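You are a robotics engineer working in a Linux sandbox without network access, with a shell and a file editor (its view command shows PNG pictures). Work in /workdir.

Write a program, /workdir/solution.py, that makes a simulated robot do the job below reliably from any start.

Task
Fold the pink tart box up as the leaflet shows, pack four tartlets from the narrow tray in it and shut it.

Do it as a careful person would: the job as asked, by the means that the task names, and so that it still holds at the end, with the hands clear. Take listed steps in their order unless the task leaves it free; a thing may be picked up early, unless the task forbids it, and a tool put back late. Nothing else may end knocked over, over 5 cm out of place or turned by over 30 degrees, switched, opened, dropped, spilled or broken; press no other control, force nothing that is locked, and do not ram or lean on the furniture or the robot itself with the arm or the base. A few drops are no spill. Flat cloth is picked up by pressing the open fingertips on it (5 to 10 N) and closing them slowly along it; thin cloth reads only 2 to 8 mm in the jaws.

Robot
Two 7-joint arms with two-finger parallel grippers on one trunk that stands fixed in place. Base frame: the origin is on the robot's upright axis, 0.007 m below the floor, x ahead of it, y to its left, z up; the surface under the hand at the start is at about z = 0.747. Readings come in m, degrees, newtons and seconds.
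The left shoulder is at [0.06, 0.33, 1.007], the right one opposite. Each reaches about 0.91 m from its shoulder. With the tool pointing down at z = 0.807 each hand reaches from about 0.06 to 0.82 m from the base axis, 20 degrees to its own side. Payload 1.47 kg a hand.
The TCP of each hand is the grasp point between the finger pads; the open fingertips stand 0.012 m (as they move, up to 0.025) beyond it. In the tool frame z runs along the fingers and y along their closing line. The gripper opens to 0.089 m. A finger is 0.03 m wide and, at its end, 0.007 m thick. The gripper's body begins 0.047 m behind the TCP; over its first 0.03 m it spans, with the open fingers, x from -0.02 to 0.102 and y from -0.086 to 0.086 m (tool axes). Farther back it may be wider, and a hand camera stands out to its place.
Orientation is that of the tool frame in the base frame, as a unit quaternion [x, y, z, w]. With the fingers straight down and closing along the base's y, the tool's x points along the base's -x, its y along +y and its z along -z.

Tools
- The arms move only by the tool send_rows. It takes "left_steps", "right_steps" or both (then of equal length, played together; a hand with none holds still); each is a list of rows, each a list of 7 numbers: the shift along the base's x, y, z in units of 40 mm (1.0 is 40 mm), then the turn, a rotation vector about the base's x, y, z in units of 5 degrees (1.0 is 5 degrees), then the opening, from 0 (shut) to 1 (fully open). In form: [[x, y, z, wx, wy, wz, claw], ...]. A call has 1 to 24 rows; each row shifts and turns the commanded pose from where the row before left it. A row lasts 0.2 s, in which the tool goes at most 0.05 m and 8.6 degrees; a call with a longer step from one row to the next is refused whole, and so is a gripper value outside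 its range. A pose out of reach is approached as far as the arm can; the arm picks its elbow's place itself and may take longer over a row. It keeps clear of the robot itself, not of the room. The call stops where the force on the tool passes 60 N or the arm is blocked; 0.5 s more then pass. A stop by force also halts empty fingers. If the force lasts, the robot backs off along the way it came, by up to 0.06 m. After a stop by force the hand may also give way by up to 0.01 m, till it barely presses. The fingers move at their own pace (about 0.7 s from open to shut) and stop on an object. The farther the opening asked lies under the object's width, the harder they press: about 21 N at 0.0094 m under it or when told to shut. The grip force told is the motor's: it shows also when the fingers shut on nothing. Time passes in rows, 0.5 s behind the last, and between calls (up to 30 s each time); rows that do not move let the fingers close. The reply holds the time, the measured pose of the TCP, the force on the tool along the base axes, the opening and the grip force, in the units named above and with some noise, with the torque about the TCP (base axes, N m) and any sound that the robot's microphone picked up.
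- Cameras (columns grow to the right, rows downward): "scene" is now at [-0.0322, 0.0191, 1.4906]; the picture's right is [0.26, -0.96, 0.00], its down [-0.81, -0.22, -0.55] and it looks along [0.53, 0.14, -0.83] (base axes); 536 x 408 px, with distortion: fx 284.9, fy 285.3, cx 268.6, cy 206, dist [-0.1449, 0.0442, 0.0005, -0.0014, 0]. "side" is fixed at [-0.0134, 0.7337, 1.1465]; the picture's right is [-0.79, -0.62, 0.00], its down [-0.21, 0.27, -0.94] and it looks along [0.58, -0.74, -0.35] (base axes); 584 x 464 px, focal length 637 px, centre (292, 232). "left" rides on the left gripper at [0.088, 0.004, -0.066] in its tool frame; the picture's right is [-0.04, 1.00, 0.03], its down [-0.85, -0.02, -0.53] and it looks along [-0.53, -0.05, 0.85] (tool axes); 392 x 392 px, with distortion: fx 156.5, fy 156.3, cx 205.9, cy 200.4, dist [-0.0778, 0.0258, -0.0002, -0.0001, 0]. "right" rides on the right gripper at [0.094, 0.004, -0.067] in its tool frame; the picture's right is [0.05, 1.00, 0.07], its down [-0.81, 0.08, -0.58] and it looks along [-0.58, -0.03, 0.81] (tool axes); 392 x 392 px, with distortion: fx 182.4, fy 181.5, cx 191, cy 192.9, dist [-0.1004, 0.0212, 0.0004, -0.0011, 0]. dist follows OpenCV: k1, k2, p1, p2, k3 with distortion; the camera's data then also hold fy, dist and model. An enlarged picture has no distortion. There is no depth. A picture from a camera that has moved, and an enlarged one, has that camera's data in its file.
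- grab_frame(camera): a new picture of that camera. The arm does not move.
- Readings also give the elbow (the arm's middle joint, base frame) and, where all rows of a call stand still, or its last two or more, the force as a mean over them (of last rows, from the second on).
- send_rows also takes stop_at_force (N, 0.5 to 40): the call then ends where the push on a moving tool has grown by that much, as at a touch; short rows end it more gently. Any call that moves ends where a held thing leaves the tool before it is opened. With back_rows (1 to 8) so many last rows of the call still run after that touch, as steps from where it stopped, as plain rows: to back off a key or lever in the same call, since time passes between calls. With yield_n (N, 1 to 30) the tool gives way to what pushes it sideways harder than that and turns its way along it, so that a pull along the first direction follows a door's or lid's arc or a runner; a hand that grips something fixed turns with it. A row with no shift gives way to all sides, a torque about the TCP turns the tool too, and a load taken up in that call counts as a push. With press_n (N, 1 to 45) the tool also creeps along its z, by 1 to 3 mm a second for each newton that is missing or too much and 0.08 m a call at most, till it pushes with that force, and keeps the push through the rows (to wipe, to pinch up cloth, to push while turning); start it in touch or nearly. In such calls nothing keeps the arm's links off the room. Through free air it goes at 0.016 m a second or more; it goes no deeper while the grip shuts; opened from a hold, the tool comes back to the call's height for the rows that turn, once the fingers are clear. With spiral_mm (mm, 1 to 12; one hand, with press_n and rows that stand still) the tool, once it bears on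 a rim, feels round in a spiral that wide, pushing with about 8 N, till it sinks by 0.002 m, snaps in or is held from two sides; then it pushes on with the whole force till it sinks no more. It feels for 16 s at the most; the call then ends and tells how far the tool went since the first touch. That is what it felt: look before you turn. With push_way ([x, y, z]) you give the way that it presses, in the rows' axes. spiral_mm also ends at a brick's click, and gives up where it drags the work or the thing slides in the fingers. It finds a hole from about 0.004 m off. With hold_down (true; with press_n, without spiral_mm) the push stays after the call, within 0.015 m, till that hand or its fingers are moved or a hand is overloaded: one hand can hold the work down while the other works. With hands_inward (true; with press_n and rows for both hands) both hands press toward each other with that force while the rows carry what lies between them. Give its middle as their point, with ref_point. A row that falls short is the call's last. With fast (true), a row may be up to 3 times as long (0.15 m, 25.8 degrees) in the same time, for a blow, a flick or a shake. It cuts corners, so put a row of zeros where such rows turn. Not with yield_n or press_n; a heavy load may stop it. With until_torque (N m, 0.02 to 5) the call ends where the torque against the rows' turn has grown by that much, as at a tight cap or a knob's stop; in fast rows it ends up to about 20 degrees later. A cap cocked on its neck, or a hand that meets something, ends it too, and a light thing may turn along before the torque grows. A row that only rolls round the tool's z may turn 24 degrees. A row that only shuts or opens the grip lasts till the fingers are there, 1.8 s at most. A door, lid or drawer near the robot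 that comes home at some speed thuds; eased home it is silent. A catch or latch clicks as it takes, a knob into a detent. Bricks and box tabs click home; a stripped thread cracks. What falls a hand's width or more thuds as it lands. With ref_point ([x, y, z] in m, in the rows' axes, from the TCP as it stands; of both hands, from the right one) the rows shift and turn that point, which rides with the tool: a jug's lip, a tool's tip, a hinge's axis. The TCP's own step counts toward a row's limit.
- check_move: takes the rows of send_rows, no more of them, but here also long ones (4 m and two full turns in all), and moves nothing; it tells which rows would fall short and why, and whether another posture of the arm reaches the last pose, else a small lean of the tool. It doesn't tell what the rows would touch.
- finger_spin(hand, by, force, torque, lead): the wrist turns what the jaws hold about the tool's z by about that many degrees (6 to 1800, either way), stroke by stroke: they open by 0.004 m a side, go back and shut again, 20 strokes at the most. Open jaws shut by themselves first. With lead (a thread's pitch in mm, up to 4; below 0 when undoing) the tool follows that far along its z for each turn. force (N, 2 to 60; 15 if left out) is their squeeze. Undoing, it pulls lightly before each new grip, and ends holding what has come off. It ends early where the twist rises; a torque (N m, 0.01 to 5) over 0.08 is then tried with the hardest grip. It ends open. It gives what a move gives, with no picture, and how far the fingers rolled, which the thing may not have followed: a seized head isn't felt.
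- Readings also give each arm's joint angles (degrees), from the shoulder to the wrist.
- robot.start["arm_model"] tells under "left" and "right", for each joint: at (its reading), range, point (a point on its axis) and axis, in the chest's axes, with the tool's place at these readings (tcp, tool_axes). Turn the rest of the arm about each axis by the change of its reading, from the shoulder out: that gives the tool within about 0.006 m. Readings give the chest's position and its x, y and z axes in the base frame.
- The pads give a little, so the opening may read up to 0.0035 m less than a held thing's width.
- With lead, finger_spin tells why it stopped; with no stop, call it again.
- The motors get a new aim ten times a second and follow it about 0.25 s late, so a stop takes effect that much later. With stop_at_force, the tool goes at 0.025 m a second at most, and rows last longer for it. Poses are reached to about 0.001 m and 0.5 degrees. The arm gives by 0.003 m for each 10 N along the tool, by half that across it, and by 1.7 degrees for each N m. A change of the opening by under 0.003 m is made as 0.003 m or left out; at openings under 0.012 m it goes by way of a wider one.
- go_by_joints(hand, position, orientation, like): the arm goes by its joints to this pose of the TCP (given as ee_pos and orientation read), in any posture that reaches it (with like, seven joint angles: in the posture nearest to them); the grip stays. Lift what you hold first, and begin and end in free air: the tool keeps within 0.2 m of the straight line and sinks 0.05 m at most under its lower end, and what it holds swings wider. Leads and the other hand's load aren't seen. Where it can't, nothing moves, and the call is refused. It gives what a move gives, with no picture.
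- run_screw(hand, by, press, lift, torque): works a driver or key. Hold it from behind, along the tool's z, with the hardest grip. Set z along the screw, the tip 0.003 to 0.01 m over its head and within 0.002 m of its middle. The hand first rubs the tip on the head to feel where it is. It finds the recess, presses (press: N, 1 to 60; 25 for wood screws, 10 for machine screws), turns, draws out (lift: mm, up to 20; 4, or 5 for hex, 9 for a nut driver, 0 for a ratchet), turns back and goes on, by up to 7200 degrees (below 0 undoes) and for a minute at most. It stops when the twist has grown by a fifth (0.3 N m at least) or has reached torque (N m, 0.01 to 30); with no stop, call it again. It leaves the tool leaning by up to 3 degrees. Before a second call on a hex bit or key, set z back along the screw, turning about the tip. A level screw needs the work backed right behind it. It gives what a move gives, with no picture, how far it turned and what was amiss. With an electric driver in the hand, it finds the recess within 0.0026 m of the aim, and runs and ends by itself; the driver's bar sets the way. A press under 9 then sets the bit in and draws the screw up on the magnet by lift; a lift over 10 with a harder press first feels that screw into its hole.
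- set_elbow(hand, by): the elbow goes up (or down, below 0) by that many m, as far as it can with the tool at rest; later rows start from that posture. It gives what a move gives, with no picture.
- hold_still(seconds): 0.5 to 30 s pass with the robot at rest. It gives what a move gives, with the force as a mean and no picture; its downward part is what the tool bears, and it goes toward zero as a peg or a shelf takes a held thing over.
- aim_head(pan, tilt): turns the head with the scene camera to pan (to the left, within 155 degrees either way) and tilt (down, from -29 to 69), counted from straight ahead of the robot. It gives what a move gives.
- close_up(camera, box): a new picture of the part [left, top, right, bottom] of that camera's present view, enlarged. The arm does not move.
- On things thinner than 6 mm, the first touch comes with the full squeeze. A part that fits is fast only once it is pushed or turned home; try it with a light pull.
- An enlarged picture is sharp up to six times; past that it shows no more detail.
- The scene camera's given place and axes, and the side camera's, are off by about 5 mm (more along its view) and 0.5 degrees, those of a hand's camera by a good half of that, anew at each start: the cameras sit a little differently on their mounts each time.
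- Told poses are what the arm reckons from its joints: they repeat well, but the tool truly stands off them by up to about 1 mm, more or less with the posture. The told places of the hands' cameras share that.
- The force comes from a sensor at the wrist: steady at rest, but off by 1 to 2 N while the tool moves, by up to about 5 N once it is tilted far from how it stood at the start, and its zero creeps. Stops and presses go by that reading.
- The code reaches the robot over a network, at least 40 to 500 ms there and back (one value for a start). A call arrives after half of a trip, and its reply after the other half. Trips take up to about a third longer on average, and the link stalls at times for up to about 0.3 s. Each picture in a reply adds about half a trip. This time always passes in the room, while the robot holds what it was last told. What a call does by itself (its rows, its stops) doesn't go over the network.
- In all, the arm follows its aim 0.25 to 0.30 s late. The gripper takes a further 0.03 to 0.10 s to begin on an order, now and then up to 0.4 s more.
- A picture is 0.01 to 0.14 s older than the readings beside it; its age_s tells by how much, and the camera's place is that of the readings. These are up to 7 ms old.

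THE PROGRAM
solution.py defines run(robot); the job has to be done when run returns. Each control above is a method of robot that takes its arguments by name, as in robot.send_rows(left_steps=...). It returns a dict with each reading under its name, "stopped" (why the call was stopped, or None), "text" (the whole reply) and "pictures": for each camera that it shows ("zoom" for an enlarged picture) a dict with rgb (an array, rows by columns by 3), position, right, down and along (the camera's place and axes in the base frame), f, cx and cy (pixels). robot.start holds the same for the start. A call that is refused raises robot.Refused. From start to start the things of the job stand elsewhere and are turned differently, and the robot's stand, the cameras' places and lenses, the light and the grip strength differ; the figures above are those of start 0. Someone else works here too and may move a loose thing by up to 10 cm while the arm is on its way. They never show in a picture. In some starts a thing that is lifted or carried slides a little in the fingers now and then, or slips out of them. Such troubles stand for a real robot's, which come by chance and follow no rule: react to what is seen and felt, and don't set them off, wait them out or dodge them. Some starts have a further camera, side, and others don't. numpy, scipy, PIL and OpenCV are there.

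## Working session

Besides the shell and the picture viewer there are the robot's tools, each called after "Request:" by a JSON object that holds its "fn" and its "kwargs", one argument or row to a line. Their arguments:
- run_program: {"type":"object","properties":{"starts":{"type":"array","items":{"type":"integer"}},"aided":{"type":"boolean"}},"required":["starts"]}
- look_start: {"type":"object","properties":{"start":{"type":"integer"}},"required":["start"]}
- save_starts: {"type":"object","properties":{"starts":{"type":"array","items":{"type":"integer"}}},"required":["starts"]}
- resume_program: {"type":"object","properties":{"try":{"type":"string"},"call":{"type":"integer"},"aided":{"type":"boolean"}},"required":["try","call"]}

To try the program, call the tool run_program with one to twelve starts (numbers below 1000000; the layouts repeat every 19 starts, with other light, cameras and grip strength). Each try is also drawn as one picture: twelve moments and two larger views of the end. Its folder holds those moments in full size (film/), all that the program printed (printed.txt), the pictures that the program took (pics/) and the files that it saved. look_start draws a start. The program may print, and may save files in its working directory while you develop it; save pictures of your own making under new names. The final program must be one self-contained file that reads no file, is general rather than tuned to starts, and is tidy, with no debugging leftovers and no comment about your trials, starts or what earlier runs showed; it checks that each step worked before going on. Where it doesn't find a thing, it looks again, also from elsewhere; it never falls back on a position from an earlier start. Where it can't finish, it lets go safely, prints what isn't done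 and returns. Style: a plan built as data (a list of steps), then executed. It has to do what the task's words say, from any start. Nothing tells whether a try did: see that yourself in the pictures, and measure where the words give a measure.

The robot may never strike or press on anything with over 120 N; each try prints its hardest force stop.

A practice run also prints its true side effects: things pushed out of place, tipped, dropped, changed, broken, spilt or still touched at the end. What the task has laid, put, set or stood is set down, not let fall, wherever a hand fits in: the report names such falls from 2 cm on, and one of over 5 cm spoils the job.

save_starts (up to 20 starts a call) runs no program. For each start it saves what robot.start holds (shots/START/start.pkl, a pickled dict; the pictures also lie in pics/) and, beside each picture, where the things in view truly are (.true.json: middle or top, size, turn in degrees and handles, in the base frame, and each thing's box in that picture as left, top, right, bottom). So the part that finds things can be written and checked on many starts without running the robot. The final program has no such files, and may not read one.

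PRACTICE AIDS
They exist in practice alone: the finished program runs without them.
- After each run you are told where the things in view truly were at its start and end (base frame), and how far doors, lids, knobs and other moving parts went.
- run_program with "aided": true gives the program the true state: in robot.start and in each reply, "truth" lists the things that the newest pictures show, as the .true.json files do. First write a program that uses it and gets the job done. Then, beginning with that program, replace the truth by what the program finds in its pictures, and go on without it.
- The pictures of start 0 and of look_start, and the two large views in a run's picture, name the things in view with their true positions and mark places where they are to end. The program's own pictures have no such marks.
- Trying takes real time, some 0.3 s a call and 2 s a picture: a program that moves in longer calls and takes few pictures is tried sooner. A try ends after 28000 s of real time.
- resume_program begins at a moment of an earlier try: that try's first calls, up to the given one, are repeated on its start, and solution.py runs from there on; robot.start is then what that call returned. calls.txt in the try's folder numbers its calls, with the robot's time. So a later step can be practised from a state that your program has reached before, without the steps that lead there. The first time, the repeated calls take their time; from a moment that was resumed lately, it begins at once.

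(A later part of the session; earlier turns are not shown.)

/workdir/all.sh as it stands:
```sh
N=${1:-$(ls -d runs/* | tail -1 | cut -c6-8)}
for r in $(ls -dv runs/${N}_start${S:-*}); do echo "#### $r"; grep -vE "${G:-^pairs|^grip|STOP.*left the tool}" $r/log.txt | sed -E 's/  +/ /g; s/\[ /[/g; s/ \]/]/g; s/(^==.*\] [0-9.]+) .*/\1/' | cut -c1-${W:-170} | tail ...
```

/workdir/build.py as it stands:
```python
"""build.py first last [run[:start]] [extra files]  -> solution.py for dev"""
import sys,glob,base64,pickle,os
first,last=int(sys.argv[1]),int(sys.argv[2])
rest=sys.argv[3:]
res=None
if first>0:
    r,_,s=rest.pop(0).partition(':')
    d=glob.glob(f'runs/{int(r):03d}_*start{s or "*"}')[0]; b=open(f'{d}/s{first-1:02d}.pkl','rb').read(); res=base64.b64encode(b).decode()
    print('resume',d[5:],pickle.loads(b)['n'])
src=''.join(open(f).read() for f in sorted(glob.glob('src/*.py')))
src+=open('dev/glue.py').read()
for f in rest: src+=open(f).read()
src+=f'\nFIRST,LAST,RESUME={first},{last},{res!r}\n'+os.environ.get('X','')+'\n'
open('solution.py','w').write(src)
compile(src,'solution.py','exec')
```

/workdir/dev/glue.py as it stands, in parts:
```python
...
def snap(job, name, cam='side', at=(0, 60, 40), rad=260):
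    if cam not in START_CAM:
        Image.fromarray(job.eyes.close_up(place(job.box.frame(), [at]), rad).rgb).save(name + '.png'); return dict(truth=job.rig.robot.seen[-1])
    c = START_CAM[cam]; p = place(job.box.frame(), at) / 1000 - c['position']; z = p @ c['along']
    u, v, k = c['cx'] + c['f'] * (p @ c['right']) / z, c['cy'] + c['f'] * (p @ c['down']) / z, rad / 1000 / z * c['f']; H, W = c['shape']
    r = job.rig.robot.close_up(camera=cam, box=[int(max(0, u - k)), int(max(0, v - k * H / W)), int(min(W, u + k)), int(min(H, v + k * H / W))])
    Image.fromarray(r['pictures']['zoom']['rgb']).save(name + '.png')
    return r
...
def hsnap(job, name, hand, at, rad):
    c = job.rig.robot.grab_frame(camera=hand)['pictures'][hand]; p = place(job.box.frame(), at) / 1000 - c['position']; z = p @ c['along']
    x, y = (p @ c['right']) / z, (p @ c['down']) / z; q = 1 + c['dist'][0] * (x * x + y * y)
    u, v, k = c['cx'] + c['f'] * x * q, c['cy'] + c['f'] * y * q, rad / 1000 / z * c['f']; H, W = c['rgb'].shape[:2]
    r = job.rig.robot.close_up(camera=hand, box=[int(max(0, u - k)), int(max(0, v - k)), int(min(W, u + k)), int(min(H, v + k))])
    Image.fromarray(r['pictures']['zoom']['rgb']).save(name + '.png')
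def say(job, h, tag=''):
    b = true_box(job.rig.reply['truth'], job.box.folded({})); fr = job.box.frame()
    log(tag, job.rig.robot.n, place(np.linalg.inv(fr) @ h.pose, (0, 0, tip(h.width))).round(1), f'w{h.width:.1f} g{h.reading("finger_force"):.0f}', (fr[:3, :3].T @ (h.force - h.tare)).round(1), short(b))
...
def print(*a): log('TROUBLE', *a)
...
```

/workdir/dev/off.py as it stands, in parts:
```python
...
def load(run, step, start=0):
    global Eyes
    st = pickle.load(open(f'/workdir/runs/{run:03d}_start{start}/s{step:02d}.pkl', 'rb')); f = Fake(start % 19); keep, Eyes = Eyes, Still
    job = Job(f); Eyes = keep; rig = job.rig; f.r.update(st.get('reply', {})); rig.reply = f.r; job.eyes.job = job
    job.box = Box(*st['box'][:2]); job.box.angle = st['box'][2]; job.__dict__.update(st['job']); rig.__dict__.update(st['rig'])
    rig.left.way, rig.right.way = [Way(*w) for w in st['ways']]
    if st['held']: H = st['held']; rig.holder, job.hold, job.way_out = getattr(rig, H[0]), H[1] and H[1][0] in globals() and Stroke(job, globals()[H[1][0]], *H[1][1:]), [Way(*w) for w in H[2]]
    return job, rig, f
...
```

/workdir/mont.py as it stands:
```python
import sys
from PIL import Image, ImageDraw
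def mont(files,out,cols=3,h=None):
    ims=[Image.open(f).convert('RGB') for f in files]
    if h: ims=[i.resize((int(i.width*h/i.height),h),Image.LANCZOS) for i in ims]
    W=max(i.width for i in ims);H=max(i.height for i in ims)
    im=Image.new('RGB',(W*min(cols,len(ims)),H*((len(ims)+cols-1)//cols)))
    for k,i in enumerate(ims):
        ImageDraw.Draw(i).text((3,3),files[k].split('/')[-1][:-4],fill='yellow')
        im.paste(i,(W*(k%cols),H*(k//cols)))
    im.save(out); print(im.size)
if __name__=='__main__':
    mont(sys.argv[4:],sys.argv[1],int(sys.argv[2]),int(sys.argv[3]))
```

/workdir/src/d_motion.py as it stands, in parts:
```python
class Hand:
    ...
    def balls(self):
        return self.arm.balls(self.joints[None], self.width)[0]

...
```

```bash
cd /workdir; W=210 G='^$|STOP.*left the tool|^pairs' S=0 bash all.sh; W=200 G='^$|STOP.*left the tool|^pairs|^== . .*True' S='[136]*' bash all.sh | uniq -c | cut -c6-
```

```text
#### runs/079_start0
(0.5,7.9) == 0 find the blank True t=45 real=64 call=56 [437. -47.6 747.8] 199.0 
(1.4,35.9)0.0 (0.3,4.0)-0.0 (8.0,3.6)0.0 (8.0,2.9)0.6 (7.4,0.6)18.6 (7.5,2.2)4.6 (4.4,1.9)46.7 look 85 1.00 [0. -0.1 -0.1 -0.] ns=22/22
(5.1,7.0)150.9 look 98 0.99 [-0.3 0. -0.1 0.] ns=79/84
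== 1 raise the near side True t=121 real=195 call=99 [437.6 -47.7 747.8] 199.1
== 2 make room round the blank True t=144 real=228 call=114 [436.5 -28.9 747.8] 182.1
(1.4,33.8)0.0 (0.8,3.2)-0.0 (8.5,0.0)0.0 (8.5,0.2)1.0 (7.7,0.7)21.0 (8.4,1.0)7.4 (3.3,1.0)48.0 look 140 0.91 [-0.2 0.1 0.3 0.] fs=21/23
(1.8,6.9)148.9 look 153 0.94 [-1.8 -0.1 0.2 0.3] fs=80/83
== 3 raise the far side True t=220 real=342 call=154 [435. -29.9 747.8] 182.1
(1.3,32.7)-11.6 (0.4,0.4)146.7 look 173 0.92 [-1.4 -0.2 0.1 0.3] nbe=95/85
== 4 turn in the near back ear True t=250 real=389 call=174 [435.2 -29.6 747.8] 182.1
(0.4,0.2)144.3 look 184 0.95 [-0. -0.2 0.1 0.] nbe=95/85 fbe=83/84
== 5 turn in the far back ear True t=266 real=420 call=185 [436.7 -29.6 747.8] 181.8
(1.1,35.4)-11.6 look 202 0.88 [-2. 0.1 0.1 0.2] nbe=95/85
(0.2,0.1)150.8 look 208 0.87 [-1.1 0.1 0.1 0.1] nfe=76/87 nbe=95/85
== 6 turn in the near front ear True t=301 real=473 call=209 [435.6 -29.2 747.8] 181.9
(0.6,0.4)148.3 look 219 0.91 [-0.2 -0.2 0.2 0.] nfe=76/87 nbe=95/85 ffe=92/86
== 7 turn in the far front ear True t=316 real=502 call=220 [436.5 -29.5 747.8] 181.8
(1.1,3.4)-0.0/-0.0/0.0 (7.6,4.1)-0.0/-0.0/0.0 (7.8,3.8)0.4/1.2/1.3 (7.9,1.7)-0.0/10.2/10.3 (8.4,2.2)0.0/0.3/0.5 (8.0,4.8)-0.0/15.0/26.1 look 237 0.90 [-0.2 0.7 0.2 -0.1] nfe=76/87 nbe=95/85 ffe=92/86 iw=9/10
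 look 252 0.97 [0. -0. 0.2 -0.1] nfe=76/87 nbe=95/85 ffe=92/86 fw=35/35 wt=28/5 iw=28/52
== 8 raise the front wall True t=388 real=635 call=253 [437.1 -30. 747.8] 182.0
(1.1,32.0)35.3/4.9/52.1 look 266 0.73 [0.3 0.6 0.3 -0.1] nfe=76/87 nbe=95/85 ffe=92/86 wt=28/5 iw=28/52
(1.6,12.0)88.6/9.9/109.6 (9.4,45.7)89.2/17.0/114.9 
TROUBLE lock the inner wall over the ears: the tabs did not click
 look 285 0.78 [0.6 0.1 0.2 -0.1] ns=79/85 nfe=76/87 nbe=95/85 ffe=92/86 fw=49/53 wt=50/6 iw=29/71
(1.2,35.6)51.5/5.5/68.3 look 300 0.77 [-0.2 1.5 0.2 0.2] ns=79/85 nfe=76/87 nbe=95/85 ffe=92/86 wt=50/6 iw=29/68
(3.1,15.8)90.0/56.2/117.7 ! 308 heard: click, click
(9.7,37.4)90.0/90.1/90.4 == 9 lock the inner wall over the ears True t=534 real=903 call=314 [422. -22.8 747.8] 182.9 ns=89 fs=89 nfe=90 nbe=95 ffe=90 fbe=83 fw=90 wt=88 iw=92
== 10 make room round the lid True t=553 real=930 call=327 [482.1 -22.5 747.8] 182.1
(1.7,35.1)0.0/0.0/-0.0 (0.8,3.4)0.0/-0.0/-0.0 (7.7,0.6)0.0/-0.0/0.0 (8.1,0.4)0.0/-0.0/1.0 (7.6,0.4)0.0/1.1/13.9 (8.6,1.2)0.0/-0.0/0.9 (5.9,3.3)0.0/-0.0/44.4 look 354 0.97 [-1. -0.1 0.5 0.3] nbe=95/84 f=17/21
 look 369 0.87 [-0.7 0.2 0.5 0.1] nbe=95/85 bw=5/5 f=33/35
== 11 raise the back wall and the lid True t=634 real=1061 call=370 [482.6 -23.4 747.8] 182.2
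 look 377 0.51 [-1.3 0.8 0.2 1.] nbe=95/85
(1.0,32.3)0.4 (1.6,4.1)-0.0 (7.5,5.4)0.0 (7.5,4.6)1.0 (6.9,-0.4)16.6 (7.3,4.7)2.6 (8.3,4.0)41.3 look 400 0.96 [-0.9 -0. 0.1 0.1] nbe=95/85 nw=18/19
(0.5,2.4)162.0 look 413 0.98 [-0.9 0. 0.1 -0.] nbe=95/85 nw=90/91
== 12 fold the near wing True t=713 real=1192 call=414 [482.5 -23. 747.8] 182.3
(2.3,33.8)0.2 (0.2,3.6)-0.0 (7.9,1.2)0.0 (8.2,-0.2)1.3 (7.1,-0.1)20.8 (7.8,0.4)6.8 (4.1,0.6)48.0 look 447 0.94 [-1.1 -0.2 0.1 0.3] nbe=95/85 fw=22/24
(0.8,2.1)162.3 look 460 0.90 [-1. -0.2 0.1 0.2] nbe=95/85 fw=92/91
== 13 fold the far wing True t=791 real=1323 call=461 [482.5 -23. 747.8] 182.4
(1.5,33.9)0.0/0.0/33.2 look 490 0.87 [-0.8 0.7 0.5 0.6] nbe=95/85 bw=27/27 l=4/4 f=55/56
== 14 fold the flap and stand the lid up True t=846 real=1415 call=491 [482.2 -22.9 747.8] 182.4
== 15 make room before the box True t=846 real=1419 call=492 [482.2 -22.9 747.8] 182.4
tartlet [590.3 286.3] [4.2]
tartlet [593.7 288.8] [0.3]
held 43.49999999999999 45.6 2.9
tartlet [519. -56.] [0.9]
== 16 pack tartlet 1 True t=885 real=1460 call=519 [482.8 -22.2 747.8] 181.9
tartlet [522.4 270.5] [1.7]
tartlet [522.8 272.1] [0.6]
held 43.49999999999999 45.6 2.9
tartlet [516.3 13.9] [2.]
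== 17 pack tartlet 2 True t=919 real=1499 call=544 [482.5 -22.3 747.8] 182.0
tartlet [449.1 302.9] [4.2]
tartlet [450.7 306.8] [0.4]
held 43.49999999999999 45.199999999999996 2.9
tartlet [449.1 -58.5] [0.6]
== 18 pack tartlet 3 True t=954 real=1536 call=571 [482.9 -22.4 747.8] 181.9
tartlet [378. 276.3] [1.9]
tartlet [377.7 278.1] [0.6]
held 40.39999999999999 43.5 5.0
tartlet [446. 11.1] [1.]
== 19 pack tartlet 4 True t=989 real=1573 call=598 [482.3 -22.6 747.8] 182.1
 look 621 0.79 [-1.6 -2.3 0.2 -0.3] l=95/92 f=79/79
== 20 shut the lid True t=1035 real=1649 call=622 [481.8 -22.5 747.8] 181.8
 1 #### runs/079_start1
 1  look 7 1.00 [-3.1 2.6 2.5 0.] 
 1  look 14 1.00 [-1.3 2.7 -0.9 0.1] 
 1  look 37 1.00 [-1.2 2.9 -0.8 0.1] 
 1 (0.5,6.0) == 0 find the blank True t=40 real=58 call=56 [571.7 -133.6 736.3] 169.7 
 1 (1.8,34.7)0.0 (1.5,3.8)-0.0 (8.0,4.7)-0.0 (7.5,4.5)1.0 (6.3,-1.0)15.8 (7.7,3.7)1.4 (7.9,3.7)41.5 look 84 0.85 [-0.8 1.5 0.3 0.2] ns=21/19
 1 (4.4,7.2)150.4 look 97 0.92 [-1.7 1.7 0.5 0.4] ns=81/84
 1  look 106 0.94 [-2.6 2. 0.5 0.2] 
 1 (1.4,31.8)0.0 (2.0,3.5)-0.0 (7.9,0.5)0.0 (7.3,0.8)1.0 (7.0,0.3)20.5 (7.3,0.5)6.6 (2.7,0.0)47.2 look 144 0.79 [-0.1 1.6 0.2 0.2] fs=31/22
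 1 (1.8,6.9)147.5 look 157 0.92 [-0.6 1.4 0.5 0.2] fs=82/82 ffe=-12/-6 fbe=-12/-6
 1 (1.4,35.6)-10.4 look 177 0.78 [-1.7 2.1 0.4 0.3] ffe=-12/-6
 1 (0.1,-0.1)146.8 look 183 0.87 [-1.7 1.6 0.5 0.3] nbe=103/85 ffe=-12/-6 fbe=-12/-6
 1 (0.2,0.4)144.8 look 194 0.89 [-1. 1.4 0.4 0.2] nbe=103/85 ffe=-12/-6 fbe=82/84
 1 (1.5,33.4)-10.4 (0.1,0.2)151.0 look 217 0.85 [-0. 1.4 0.4 -0.1] nfe=97/87 nbe=103/85 ffe=-12/-6
 1  look 222 0.71 [-0.7 1.5 0.4 0.] nfe=97/87 nbe=103/85 ffe=-12/-6
 1 (0.3,-0.1)144.9 look 228 0.79 [-0.2 1.1 0.4 -0.1] nfe=97/87 nbe=103/85 ffe=83/84
 1 (0.6,3.7)-0.0/-0.0/0.0 (7.4,6.3)-0.0/-0.0/0.0 (7.5,5.5)0.6/0.1/0.0 (7.1,1.3)1.1/6.3/6.3 (7.6,6.0)-0.0/0.3/0.5 (8.2,4.6)-0.0/14.4/23.3 look 247 0.82 [0.4 1.9 0.4 -0.2] nfe=97/87 nbe=103/85 iw=3/8
 1 (0.7,3.8)0.3/-3.4/3.1 (8.5,4.8)0.1/-1.4/6.4 (8.5,5.3)0.0/-0.2/7.9 (5.5,1.4)-0.0/5.8/16.6 (8.4,4.7)-0.0/1.0/10.0 (2.9,1.0)0.0/14.3/35.9 look 266 0.84 [0.2 1.8 0.4 -0.2] nfe=97/87 nbe=103/85 iw=14/16
 1 (1.1,34.3)0.1/0.3/15.8 look 291 0.79 [0.5 1.2 0.3 -0.2] nfe=97/87 nbe=103/85 fw=37/40 wt=32/2 iw=25/51
 1 TROUBLE lock the inner wall over the ears: the hands do not both fit at the box
 1  look 298 0.90 [-1.3 1.5 0.3 0.2] nfe=97/87 nbe=103/84 fw=39/40 wt=23/2 iw=22/51
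 1 TROUBLE lock the inner wall over the ears: the hands do not both fit at the box
 1  look 301 0.90 [-1.4 1.5 0.3 0.2] nfe=97/87 nbe=103/84 fw=39/40 wt=23/2 iw=22/51
 1 TROUBLE lock the inner wall over the ears: the hands do not both fit at the box
 1  look 304 0.90 [-1.4 1.5 0.3 0.2] nfe=97/87 nbe=103/84 fw=39/40 wt=23/2 iw=21/51
 1 TROUBLE lock the inner wall over the ears: the hands do not both fit at the box
 1  look 307 0.90 [-1.4 1.5 0.3 0.2] nfe=97/87 nbe=103/84 fw=39/40 wt=24/2 iw=21/51
 1 TROUBLE lock the inner wall over the ears: the hands do not both fit at the box
 1 == 9 lock the inner wall over the ears False t=431 real=724 call=308 [495.7 -215.6 736.3] 182.2
 1 #### runs/079_start3
 1  look 7 1.00 [-2.2 1.7 4.2 0.1] 
 1 (0.5,7.3) == 0 find the blank True t=39 real=58 call=55 [449.3 -174.6 737.] 157.8 
 1 (0.4,35.6)0.0 (0.9,3.2)-0.0 (7.3,4.5)-0.0 (7.6,2.9)0.8 (7.4,-0.7)16.4 (8.1,3.3)2.1 (7.4,3.8)43.1 look 79 0.85 [0.4 0.5 0.1 -0.] ns=20/20
 1 (7.1,4.4)150.4 look 92 0.85 [0.3 0.9 0.1 0.] ns=86/84
 5 TROUBLE make room round the blank: the right hand finds no free way
 1 == 2 make room round the blank False t=114 real=210 call=108 [449. -174.9 737.] 158.0
 1 #### runs/079_start6
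 1  look 7 0.98 [3.1 0.1 0.1 0.] 
 1 (0.5,6.6) == 0 find the blank True t=50 real=65 call=55 [345.8 -262.8 746.6] 179.6 
 1 (0.5,37.2)0.0 (1.9,3.9)-0.0 (7.1,-0.4)0.2 (7.2,-0.6)0.1 (6.8,-0.3)19.5 (7.2,0.5)5.3 (4.4,1.1)48.1 look 82 0.94 [2.2 0.3 0.6 -0.2] ns=23/23
 1  look 87 0.93 [2.1 0.5 0.6 -0.2] 
 1 (4.4,6.8)150.5 look 95 0.92 [0.6 0.5 0.8 0.1] ns=89/84
 5 TROUBLE make room round the blank: the right hand finds no free way
 1 == 2 make room round the blank False t=135 real=229 call=112 [345.3 -263.1 746.6] 180.1
 1 #### runs/079_start13
 1  look 7 1.00 [-2.1 4.9 0.6 -0.] 
 1  look 14 1.00 [-1.1 5. -1.2 0.1] 
 1  STOP stopped in row 1 (right hand): the arm was blocked (forearm on something outside); the commanded pose is now the measured one
 1 TROUBLE find the blank: the right hand stopped in row 1 (right hand): the arm was blocked (forearm on something outside); the commanded pose is now the measured one
 1  look 35 0.99 [-1.1 4.6 -1.2 0.1] 
 1  look 42 1.00 [-1.2 5.1 -0.8 0.2] 
 1  look 47 1.00 [-1.3 5.3 -0.9 0.2] 
 1  STOP stopped in row 1 (right hand): the arm was blocked (forearm on something outside); the commanded pose is now the measured one
 1 TROUBLE find the blank: the right hand stopped in row 1 (right hand): the arm was blocked (forearm on something outside); the commanded pose is now the measured one
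 1  look 68 1.00 [-1.3 5.2 -0.9 0.2] 
 1  look 75 1.00 [-1.2 5.4 -0.8 0.2] 
 1  look 80 1.00 [-1.4 5.5 -0.8 0.2] 
 1  STOP stopped in row 1 (right hand): the arm was blocked (forearm on something outside); the commanded pose is now the measured one
 1 TROUBLE find the blank: the right hand stopped in row 1 (right hand): the arm was blocked (forearm on something outside); the commanded pose is now the measured one
 1  look 101 1.00 [-1.6 5.3 -0.8 0.2] 
 1  look 108 1.00 [-1.4 5.3 -0.8 0.2] 
 1  look 113 1.00 [-1.3 5.3 -0.8 0.2] 
 1  STOP stopped in row 1 (right hand): the arm was blocked (forearm on something outside); the commanded pose is now the measured one
 1 TROUBLE find the blank: the right hand stopped in row 1 (right hand): the arm was blocked (forearm on something outside); the commanded pose is now the measured one
 1  look 134 1.00 [-1.4 5.1 -0.8 0.2] 
 1  look 141 1.00 [-1.3 5.2 -0.8 0.2] 
 1  look 146 1.00 [-1.3 5.5 -0.8 0.2] 
 1  STOP stopped in row 1 (right hand): the arm was blocked; the commanded pose is now the measured one
 1 TROUBLE find the blank: the right hand stopped in row 1 (right hand): the arm was blocked; the commanded pose is now the measured one
 1 == 0 find the blank False t=110 real=151 call=165 [509.6 -248.9 743.2] 138.0
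```

```bash
cd /workdir && cat dev/lay.py; grep -n "^2[0-9] \|^3[0-3] " runs/079_start13/calls_log.txt | cut -c1-150; W=200 G='^$|STOP.*left the tool|^pairs|^== . .*True' S=7 T=24 bash all.sh
```

```text
exec(open('/workdir/dev/off.py').read())
import json
from PIL import Image
def layout(n):
    st=pickle.load(open(f'/workdir/shots/{n}/start.pkl','rb')); T={}
    for f in glob.glob(f'/workdir/shots/{n}/pics/*.true.json'):
        d=json.load(open(f))
        for t in (d if isinstance(d,list) else d['things']): T[t['name'],str(t.get('centre'))]=t
    b=[t for t in T.values() if t['name']=='pink tart box'][0]
    return st,list(T.values()),Box(1000*np.array(b['centre']),b['yaw']%360)
if __name__=='__main__':
    ims=[]
    for n in range(19):
        st,T,box=layout(n); v=View(st['pictures']['scene'],0,np.zeros((0,4)))
        x,y=np.mgrid[900:150:-4.,450:-750:-4.]; g=np.stack([x,y,0*x+box.middle[2]],-1)
        im=sample(v.rgb,v.project(g),0); cv2.putText(im,str(n),(3,180),0,.5,(255,255,0)); cv2.drawMarker(im,(int(470/4),int(390/4)),(0,0,255),0,8)
        ims.append(im)
    ims.append(0*im); Image.fromarray(np.vstack([np.hstack(ims[i:i+4]) for i in range(0,20,4)])).save('v/m.png')
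10:20 hold_still 0 R 1.1 [380.  209.9 993.6] [ 0.4 -0.1  0. ] 0.0 [ 380.1 -159.9  993.7] [0.3 0.  0.3] 0.0
11:22 send_rows 1 L 0.9 [380.1 235.  993.5] [ 0.2 -0.3 -0.1] 0.0 [ 380.3 -160.1  993.5] [ 0.3 -0.1  0.2] 0.0
12:23 hold_still 0 R 1.1 [380.2 234.7 993.8] [ 0.3 -0.3 -0.1] 0.0 [ 380.3 -160.   993.5] [ 0.3 -0.1  0.2] 0.0
13:26 send_rows 1 R 1.0 [380.1 235.  993.8] [ 0.2 -0.3  0.1] 0.0 [ 380.  -184.9  993.8] [0.3 0.2 0.3] 0.0
14:27 hold_still 0 R 1.1 [380.1 235.  993.8] [ 0.2 -0.2  0. ] 0.0 [ 380.2 -184.5  993.9] [0.3 0.3 0.4] 0.0
15:29 send_rows 1 R 0.9 [380.1 234.9 993.8] [ 0.3 -0.1 -0.2] 0.0 [ 380.1 -210.5  993.2] [ 0.1 -0.4  0.2] 0.0
16:30 hold_still 0 R 1.0 [380.1 235.  993.8] [ 0.4  0.  -0.2] 0.0 [ 380.2 -210.   993.5] [ 0.2 -0.2  0.3] 0.0
17:32 send_rows 1 R 3.7 [380.2 235.  993.8] [ 0.2  0.2 -0.1] 0.0 [ 382.5 -223.5  998. ] [0.3 0.1 0.1] 0.0
#### runs/079_start7
(0.2,0.1)150.2 look 207 0.80 [-0.4 0.3 0.5 0.2] nfe=82/87 ffe=-12/-6
 look 212 0.70 [0.1 -0.1 0.5 0.1] ffe=-12/-6
(0.0,0.0)148.1 TROUBLE turn in the far front ear: the left hand does not feel the card
 look 220 0.82 [0.5 -0.3 0.4 0.] fs=82/75 ffe=87/88
(1.1,32.0)87.5 look 231 0.76 [0.1 0. 0.4 0.] fs=82/75
(0.4,0.0)147.7 look 237 0.82 [-0.4 0.2 0.5 0.1] fs=82/76 ffe=100/88
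(0.8,3.4)0.0/-0.1/0.1 (8.0,3.7)0.0/-0.1/0.1 (7.8,4.1)0.7/1.2/1.2 (7.0,1.1)1.5/8.5/8.4 (8.2,4.7)-0.0/0.3/0.5 (7.4,3.8)-0.0/14.4/26.7 look 257 0.80 [-0.1 0.3 0.7 0.2] fs=82/76 ffe=100/88 iw=9/9
 look 262 0.77 [-0. -0. 0.7 0.2] fs=82/76 ffe=100/88
 look 272 0.86 [-0.1 -0.6 0.6 0.1] fs=82/76 ffe=100/88 fw=31/31 wt=26/2 iw=31/57
(0.5,35.4)31.1/1.4/57.0 look 288 0.67 [0.3 -0.1 0.7 0.1] fs=82/76 ffe=100/88 wt=26/1 iw=31/57
(2.3,13.4)17.9/8.9/156.3 (14.8,47.1)1.7/4.9/149.3 TROUBLE lock the inner wall over the ears: the tabs did not click
 look 310 0.82 [1. 0.8 0.7 -0.1] fs=82/76 ffe=100/88 fw=13/15 wt=45/1 iw=52/94
 look 316 0.79 [0.5 0.6 0.7 0.1] fs=82/76 ffe=100/88 wt=45/1 iw=52/94
(1.5,33.9)14.8/1.2/94.1 look 323 0.67 [0.2 1.3 0.7 0.1] fs=82/76 ffe=100/88 wt=45/1 iw=52/94
(2.8,13.4)12.8/8.0/156.3 (12.7,47.3)1.7/5.0/149.1 TROUBLE lock the inner wall over the ears: the tabs did not click
 look 349 0.90 [-0.6 0.2 0.6 0.1] fs=82/74 ffe=100/88 fw=13/14 wt=34/1 iw=62/94
 look 355 0.72 [0.4 0.2 0.6 0.] fs=82/74 ffe=100/88 wt=34/1 iw=62/94
(1.1,31.8)13.7/1.2/94.2 look 363 0.67 [0.2 0.7 0.7 0.2] fs=82/74 ffe=100/88 wt=34/1 iw=62/94
(2.8,12.2)11.4/8.4/156.3 (11.4,43.3)1.7/5.1/149.0 TROUBLE lock the inner wall over the ears: the tabs did not click
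 look 385 0.83 [-0.6 0.3 0.8 0.1] fs=82/74 ffe=100/88 fw=13/13 wt=26/1 iw=69/94
TROUBLE lock the inner wall over the ears: the hands do not both fit at the box
 look 388 0.83 [-0.7 0.1 0.8 0.1] fs=82/74 ffe=100/88 fw=14/13 wt=23/1 iw=72/94
TROUBLE lock the inner wall over the ears: the hands do not both fit at the box
== 9 lock the inner wall over the ears False t=583 real=974 call=389 [474.7 6.4 742.7] 176.7
```

View /workdir/runs/079_start13/film.png

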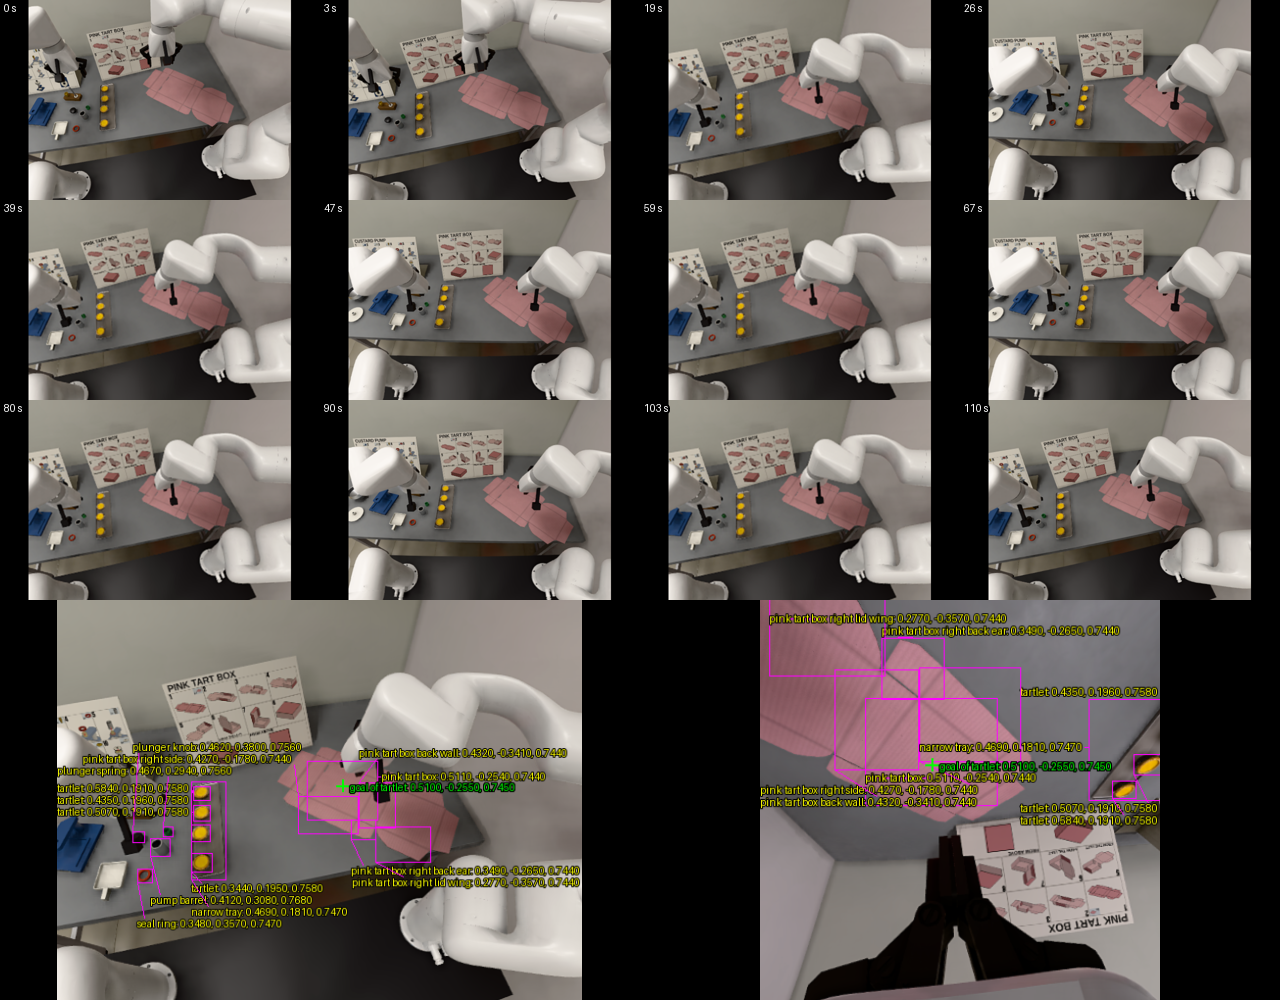

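```bash
cd /workdir && cat > dev/t.py <<'E'
exec(open('/workdir/dev/off.py').read())
job,rig,f=load(79,0,13)
print(rig.wall, rig.right.joints, rig.reply['right_elbow']); print(rig.right.balls[:10].round())
E
python3 dev/t.py; python3 dev/lay.py; for s in 3 6; do python3 dev/p1.py 79 $s 2 2>&1 | cut -c1-200 | head -5; done;  python3 dev/p1.py 79 1 9 2>&1 | cut -c1-200 | head -12
```

```text
-619.1285917845796 [  59.5  -50.4  -30.4  152.1  -40.2   62.2 -129.3] [-0.017, -0.513, 1.229]
[[  60. -330.  847.   75.]
 [  60. -330. 1007.   90.]
 [   3. -427. 1100.   70.]
 [ -55. -525. 1194.   70.]
 [ -17. -513. 1229.   90.]
 [ 251. -287. 1211.   62.]
 [ 210. -328. 1226.   68.]
 [ 162. -376. 1244.   68.]
 [ 115. -424. 1261.   68.]
 [  70. -469. 1278.   68.]]
2 make room round the blank TROUBLE the right hand finds no free way
     right 0 16
       right 0 False slack=-4@12 mast=-1@0
       right 1 True slack=-5@12 wall=-0@15
    pairs 5.5 right peel(0,-1,8) pin(-20,56,0,89,90)f gap 37.0
2 make room round the blank TROUBLE the right hand finds no free way
     right 0 16
       right 0 False slack=-11@3 wall=-7@0
       right 1 True slack=-12@1 wall=-3@0
    pairs 4.1 right peel(0,-1,8) pin(-20,56,0,89,90)f gap 30.0
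9 lock the inner wall over the ears TROUBLE the hands do not both fit at the box
     left 0 23
       left 0 False slack=-32@11 things=-7@0
       left 1 True things=-5@1
     right 45 10
10 make room round the lid 2.0s [ 498. -156.  736.] 182
    pairs 1.3 right peel(0,-1,8)f pin(-20,0,-30) gap 181.0
11 raise the back wall and the lid 2.5s [ 498. -156.  736.] 182
    pairs 10.3 right peel(88,1,8) pin(-40,-22,205,56) gap 13.0
12 fold the near wing 1.6s [ 498. -156.  736.] 182
    pairs 4.2 right peel(-88,-1,8) pin(-40,22,205,56) gap 13.0
13 fold the far wing 1.6s [ 498. -156.  736.] 182
```

View /workdir/v/m.png

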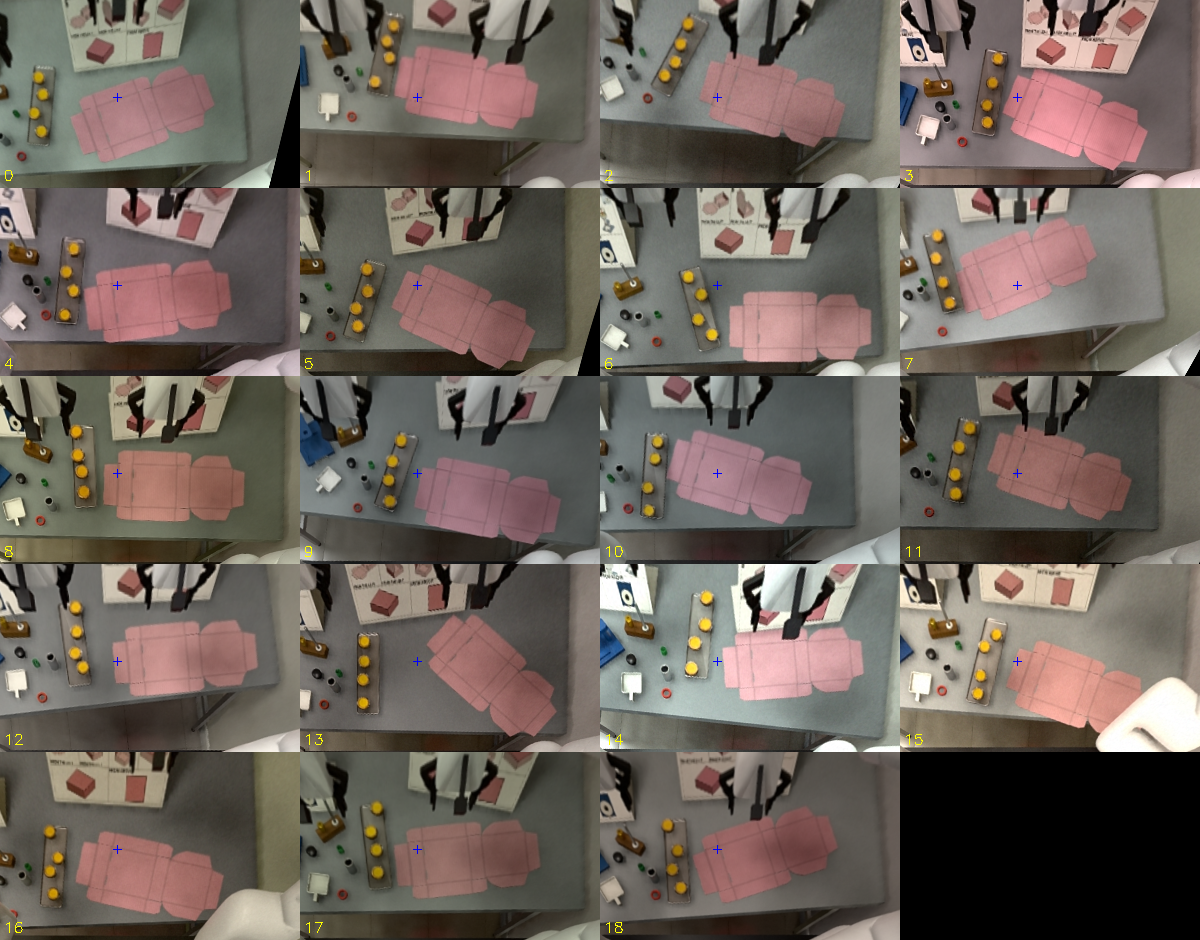

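```bash
cd /workdir && awk '$1>=267 && $1<=280' runs/079_start0/calls_log.txt | cut -c1-150 | sed -E 's/  +/ /g'; echo; awk '$1>=301 && $1<=309' runs/079_start0/calls_log.txt | cut -c1-150| sed -E 's/  +/ /g'
```

```text
267 send_rows 24 L 7.2 [481.5 46.2 797.7] [-1.2 3. 11.2] 42.8 [436.4 -55.5 764.6] [-1.7 -1. 32.5] 89.6
268 send_rows 14 L 32.9 [481.6 53.7 795.3] [ 0.9 -2.7 6.7] 34.0 [436.5 -55.6 764.5] [-1.6 -0.8 31.7] 89.6
269 send_rows 13 R 3.3 [481.6 55.1 794.8] [ 0.2 -0.6 7.3] 33.7 [367. 47.6 828.9] [-1.2 -1. 11.8] 0.0
270 send_rows 2 L 10.8 [481.9 55.4 794.2] [ 1. -0.5 5.9] 33.7 [367.2 47.6 828.5] [-0.6 -0.6 11.1] 0.0
271 send_rows 1 R 0.9 [481.9 54.5 794.2] [ 1.5 -1.5 5.1] 33.7 [365.1 42.1 826.6] [2.2 0.7 9.1] 0.0
272 send_rows 1 R 0.9 [481.9 55. 794.2] [ 1.1 -1. 5.6] 33.7 [364.9 42.6 826.3] [ 1.3 -0.5 14.9] 0.0
273 send_rows 1 R 0.9 [481.7 56.6 793.9] [1.1 1.3 5.9] 33.7 [364.9 44.3 826.2] [-2.5 -2.3 22.5] 0.0
274 send_rows 1 R 0.9 [481.6 57.7 793.8] [1.3 2.6 6.3] 34.0 [364.9 45.2 825.8] [-5.1 -3. 28.9] 0.0
275 send_rows 1 R 0.9 [481.8 59.2 793.7] [1.4 4.4 6.2] 33.7 [364.9 46.9 825.5] [-6.7 -3.2 35.3] 0.0
276 send_rows 1 R 0.9 [481.8 60.3 793.4] [0.8 6.1 6.3] 33.7 [365.2 48.4 825.2] [-7.8 -3.2 39.8] 0.0
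277 send_rows 1 R 1.0 [482.1 61.7 793.2] [1.3 8.1 6.6] 33.7 [365.3 49.7 824.9] [-8.9 -2.8 45.5] 0.0
278 send_rows 1 R 0.9 [482.6 55.2 794. ] [ 1.9 -0.2 5.7] 33.7 [368.1 46.7 831.8] [ 0.4 -0.6 -0.3] 0.0
279 send_rows 7 L 16.8 [482.5 54.8 798.1] [-0.8 1. 4.2] 34.3 [368.1 46.3 832. ] [ 0. -0.4 0. ] 0.0
280 send_rows 1 R 0.9 [482.6 54.6 798.3] [-1.1 0.7 4.2] 34.3 [367.1 47.3 831.8] [ 0. -0.4 0.3] 0.0

301 send_rows 24 L 6.5 [461.1 50.8 799.7] [-5.4 2. 14.4] 30.8 [420.7 -49.8 764.4] [-0.8 0.3 34.6] 89.6
302 send_rows 15 L 4.8 [459.8 63.5 789.2] [-0.5 -1.9 -0.1] 10.0 [420.7 -49.8 764.4] [-1.3 -0.1 35.7] 89.6
303 send_rows 15 R 3.7 [461.1 64.8 789.2] [ 0.9 1.5 -0.2] 10.0 [346. 53.8 828.2] [-2.2 -2.4 16. ] 0.0
304 send_rows 2 L 6.2 [461.5 65.1 788.9] [1.7 1.7 0. ] 6.8 [346.1 53.6 827.7] [-1.4 -2.1 15. ] 0.0
305 send_rows 1 R 0.8 [461.4 65. 789. ] [1. 1.2 0. ] 6.8 [344.5 47.4 824.8] [ 3.2 -0.3 10.6] 0.0
306 send_rows 1 R 1.0 [461.4 65.3 788.9] [1.5 1.9 0.2] 6.8 [344.1 47.7 824.3] [-0.6 -2.9 20. ] 0.0
307 send_rows 1 R 0.9 [461.2 65.4 788.9] [1.3 2.7 0.3] 6.8 [344.1 47.7 822.7] [-2.9 -5.2 26.9] 0.0
308 send_rows 1 R 0.9 [461.3 65.8 788.9] [1.8 3.7 0. ] 7.1 [344.3 48.5 822.3] [-6.1 -7.7 37.6] 0.0
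309 send_rows 1 R 1.1 [461.1 64.7 788.8] [0.3 0.6 0.1] 6.5 [346. 53.3 843.1] [-0.1 -0.4 0.1] 0.0
```

```bash
cd /workdir && cat > dev/x.py <<'E'
def extra(job):
    say(job, job.rig.left)
    snap(job, 'b1', 'side', (-45, -85, 40), 80)
    hsnap(job, 'b2', 'right', (-45, -85, 40), 70)
    hsnap(job, 'b3', 'left', (-45, -85, 40), 70)
    snap(job, 'b4', 'x', (-45, -85, 40), 70)
E
python3 build.py 9 8 79:0 dev/x.py
```

```text
resume 079_start0 253
```

Request:
{"fn": "resume_program", "kwargs": {
  "try": "079_start0",
  "call": 268,
  "aided": true
}}

```text
start 0: the program ran to its end; ended at 446 s after 7 calls; force stops 0; side effects: party box is still touched; party box front is still touched; party box inner is still touched; picture: runs/080_start0/film.png
truly, at the start (base frame, m): pink tart box middle [0.437, -0.048, 0.748], turned -161.0 degrees; tartlet middle [0.451, 0.305, 0.762], turned 161.0 degrees; pink tart box inside top [0.437, -0.049, 0.749], turned -161.0 degrees; tartlet middle [0.525, 0.272, 0.762], turned -20.0 degrees; tartlet middle [0.379, 0.278, 0.762], turned 145.0 degrees; tartlet middle [0.593, 0.288, 0.762], turned 19.0 degrees; pump barrel middle [0.347, 0.425, 0.771], turned -139.0 degrees; pink tart box left side middle [0.544, -0.011, 0.748], turned to -0.0 degrees (shut 90.0, open 0.0); pink tart box front wall middle [0.399, 0.062, 0.748], turned to -0.0 degrees (shut 90.0, open 0.0); seal ring middle [0.29, 0.365, 0.751], turned -45.0 degrees; pink tart box left front ear middle [0.506, 0.099, 0.748], turned to -0.0 degrees (shut 90.0, open 0.0); plunger spring middle [0.455, 0.381, 0.759], turned -77.0 degrees; pink tart box wall top middle [0.389, 0.09, 0.748], turned to -0.0 degrees (shut 90.0, open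 0.0); narrow tray middle [0.492, 0.284, 0.751], turned -95.0 degrees; pink tart box inner wall middle [0.38, 0.118, 0.748], turned to -0.0 degrees (shut 90.0, open 0.0); pink tart box right side middle [0.33, -0.085, 0.748], turned to -0.0 degrees (shut 90.0, open 0.0)
truly, at the end (base frame, m): pink tart box middle [0.438, -0.03, 0.748], turned -178.0 degrees; tartlet middle [0.451, 0.305, 0.762], turned 161.0 degrees; pink tart box inside top [0.438, -0.031, 0.749], turned -178.0 degrees; tartlet middle [0.525, 0.272, 0.762], turned -20.0 degrees; tartlet middle [0.379, 0.278, 0.762], turned 145.0 degrees; tartlet middle [0.593, 0.288, 0.762], turned 19.0 degrees; pink tart box left front ear middle [0.494, 0.06, 0.777], turned to 89.4 degrees (shut 90.0, open 0.0); pink tart box wall top middle [0.434, 0.061, 0.804], turned to 8.6 degrees (shut 90.0, open 0.0); pink tart box inner wall middle [0.435, 0.036, 0.795], turned to 109.2 degrees (shut 90.0, open 0.0); pink tart box front wall middle [0.434, 0.06, 0.775], turned to 88.5 degrees (shut 90.0, open 0.0); pink tart box right back ear middle [0.381, -0.122, 0.777], turned to 84.8 degrees (shut 90.0, open 0.0); pink tart box right side middle [0.349, -0.033, 0.775], turned to 85.0 degrees (shut 90.0, open 0.0); pink tart box left back ear middle [0.501, -0.118, 0.777], turned to 83.6 degrees (shut 90.0, open 0.0); pink tart box back wall middle [0.442, -0.147, 0.748], turned to 0.0 degrees (shut 90.0, open 0.0); pink tart box left side middle [0.526, -0.027, 0.775], turned to 85.0 degrees (shut 90.0, open 0.0); pink tart box right front ear middle [0.375, 0.055, 0.777], turned to 89.4 degrees (shut 90.0, open 0.0)
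truly, parts that move: pink tart box left side turns from 90 (shut) to 0 (open) degrees: -0 at the start, -0 to 148.9 on the way, 85 at the end; pink tart box front wall turns from 90 (shut) to 0 (open) degrees: -0 at the start, -0 to 90.5 on the way, 88.5 at the end; pink tart box left front ear turns from 90 (shut) to 0 (open) degrees: -0 at the start, -26.5 to 148.9 on the way, 89.4 at the end; pink tart box wall top turns from 90 (shut) to 0 (open) degrees: -0 at the start, -0 to 15.2 on the way, 8.6 at the end; pink tart box inner wall turns from 90 (shut) to 0 (open) degrees: -0 at the start, -0 to 109.2 on the way, 109.2 at the end; pink tart box right side turns from 90 (shut) to 0 (open) degrees: -0 at the start, -0 to 150.9 on the way, 85 at the end; pink tart box right front ear turns from 90 (shut) to 0 (open) degrees: -0 at the start, -29.8 to 151.2 on the way, 89.4 at the end; pink tart box right back ear turns from 90 (shut) to 0 (open) degrees: 0 at the start, -29.7 to 147 on the way, 84.8 at the end
```

```bash
cd /workdir && bash all.sh; python3 mont.py v/o.png 4 420 runs/080_start0/b?.png
```

```text
#### runs/080_start0
 254 [-47.7 -82. 23.4] w33.7 g7 [0. 0. 0.] [437.6 -30. 747.4] 182.1 ns=85 fs=85 nfe=89 nbe=85 ffe=89 fbe=84 fw=89 wt=8 iw=109
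(2204, 420)
```

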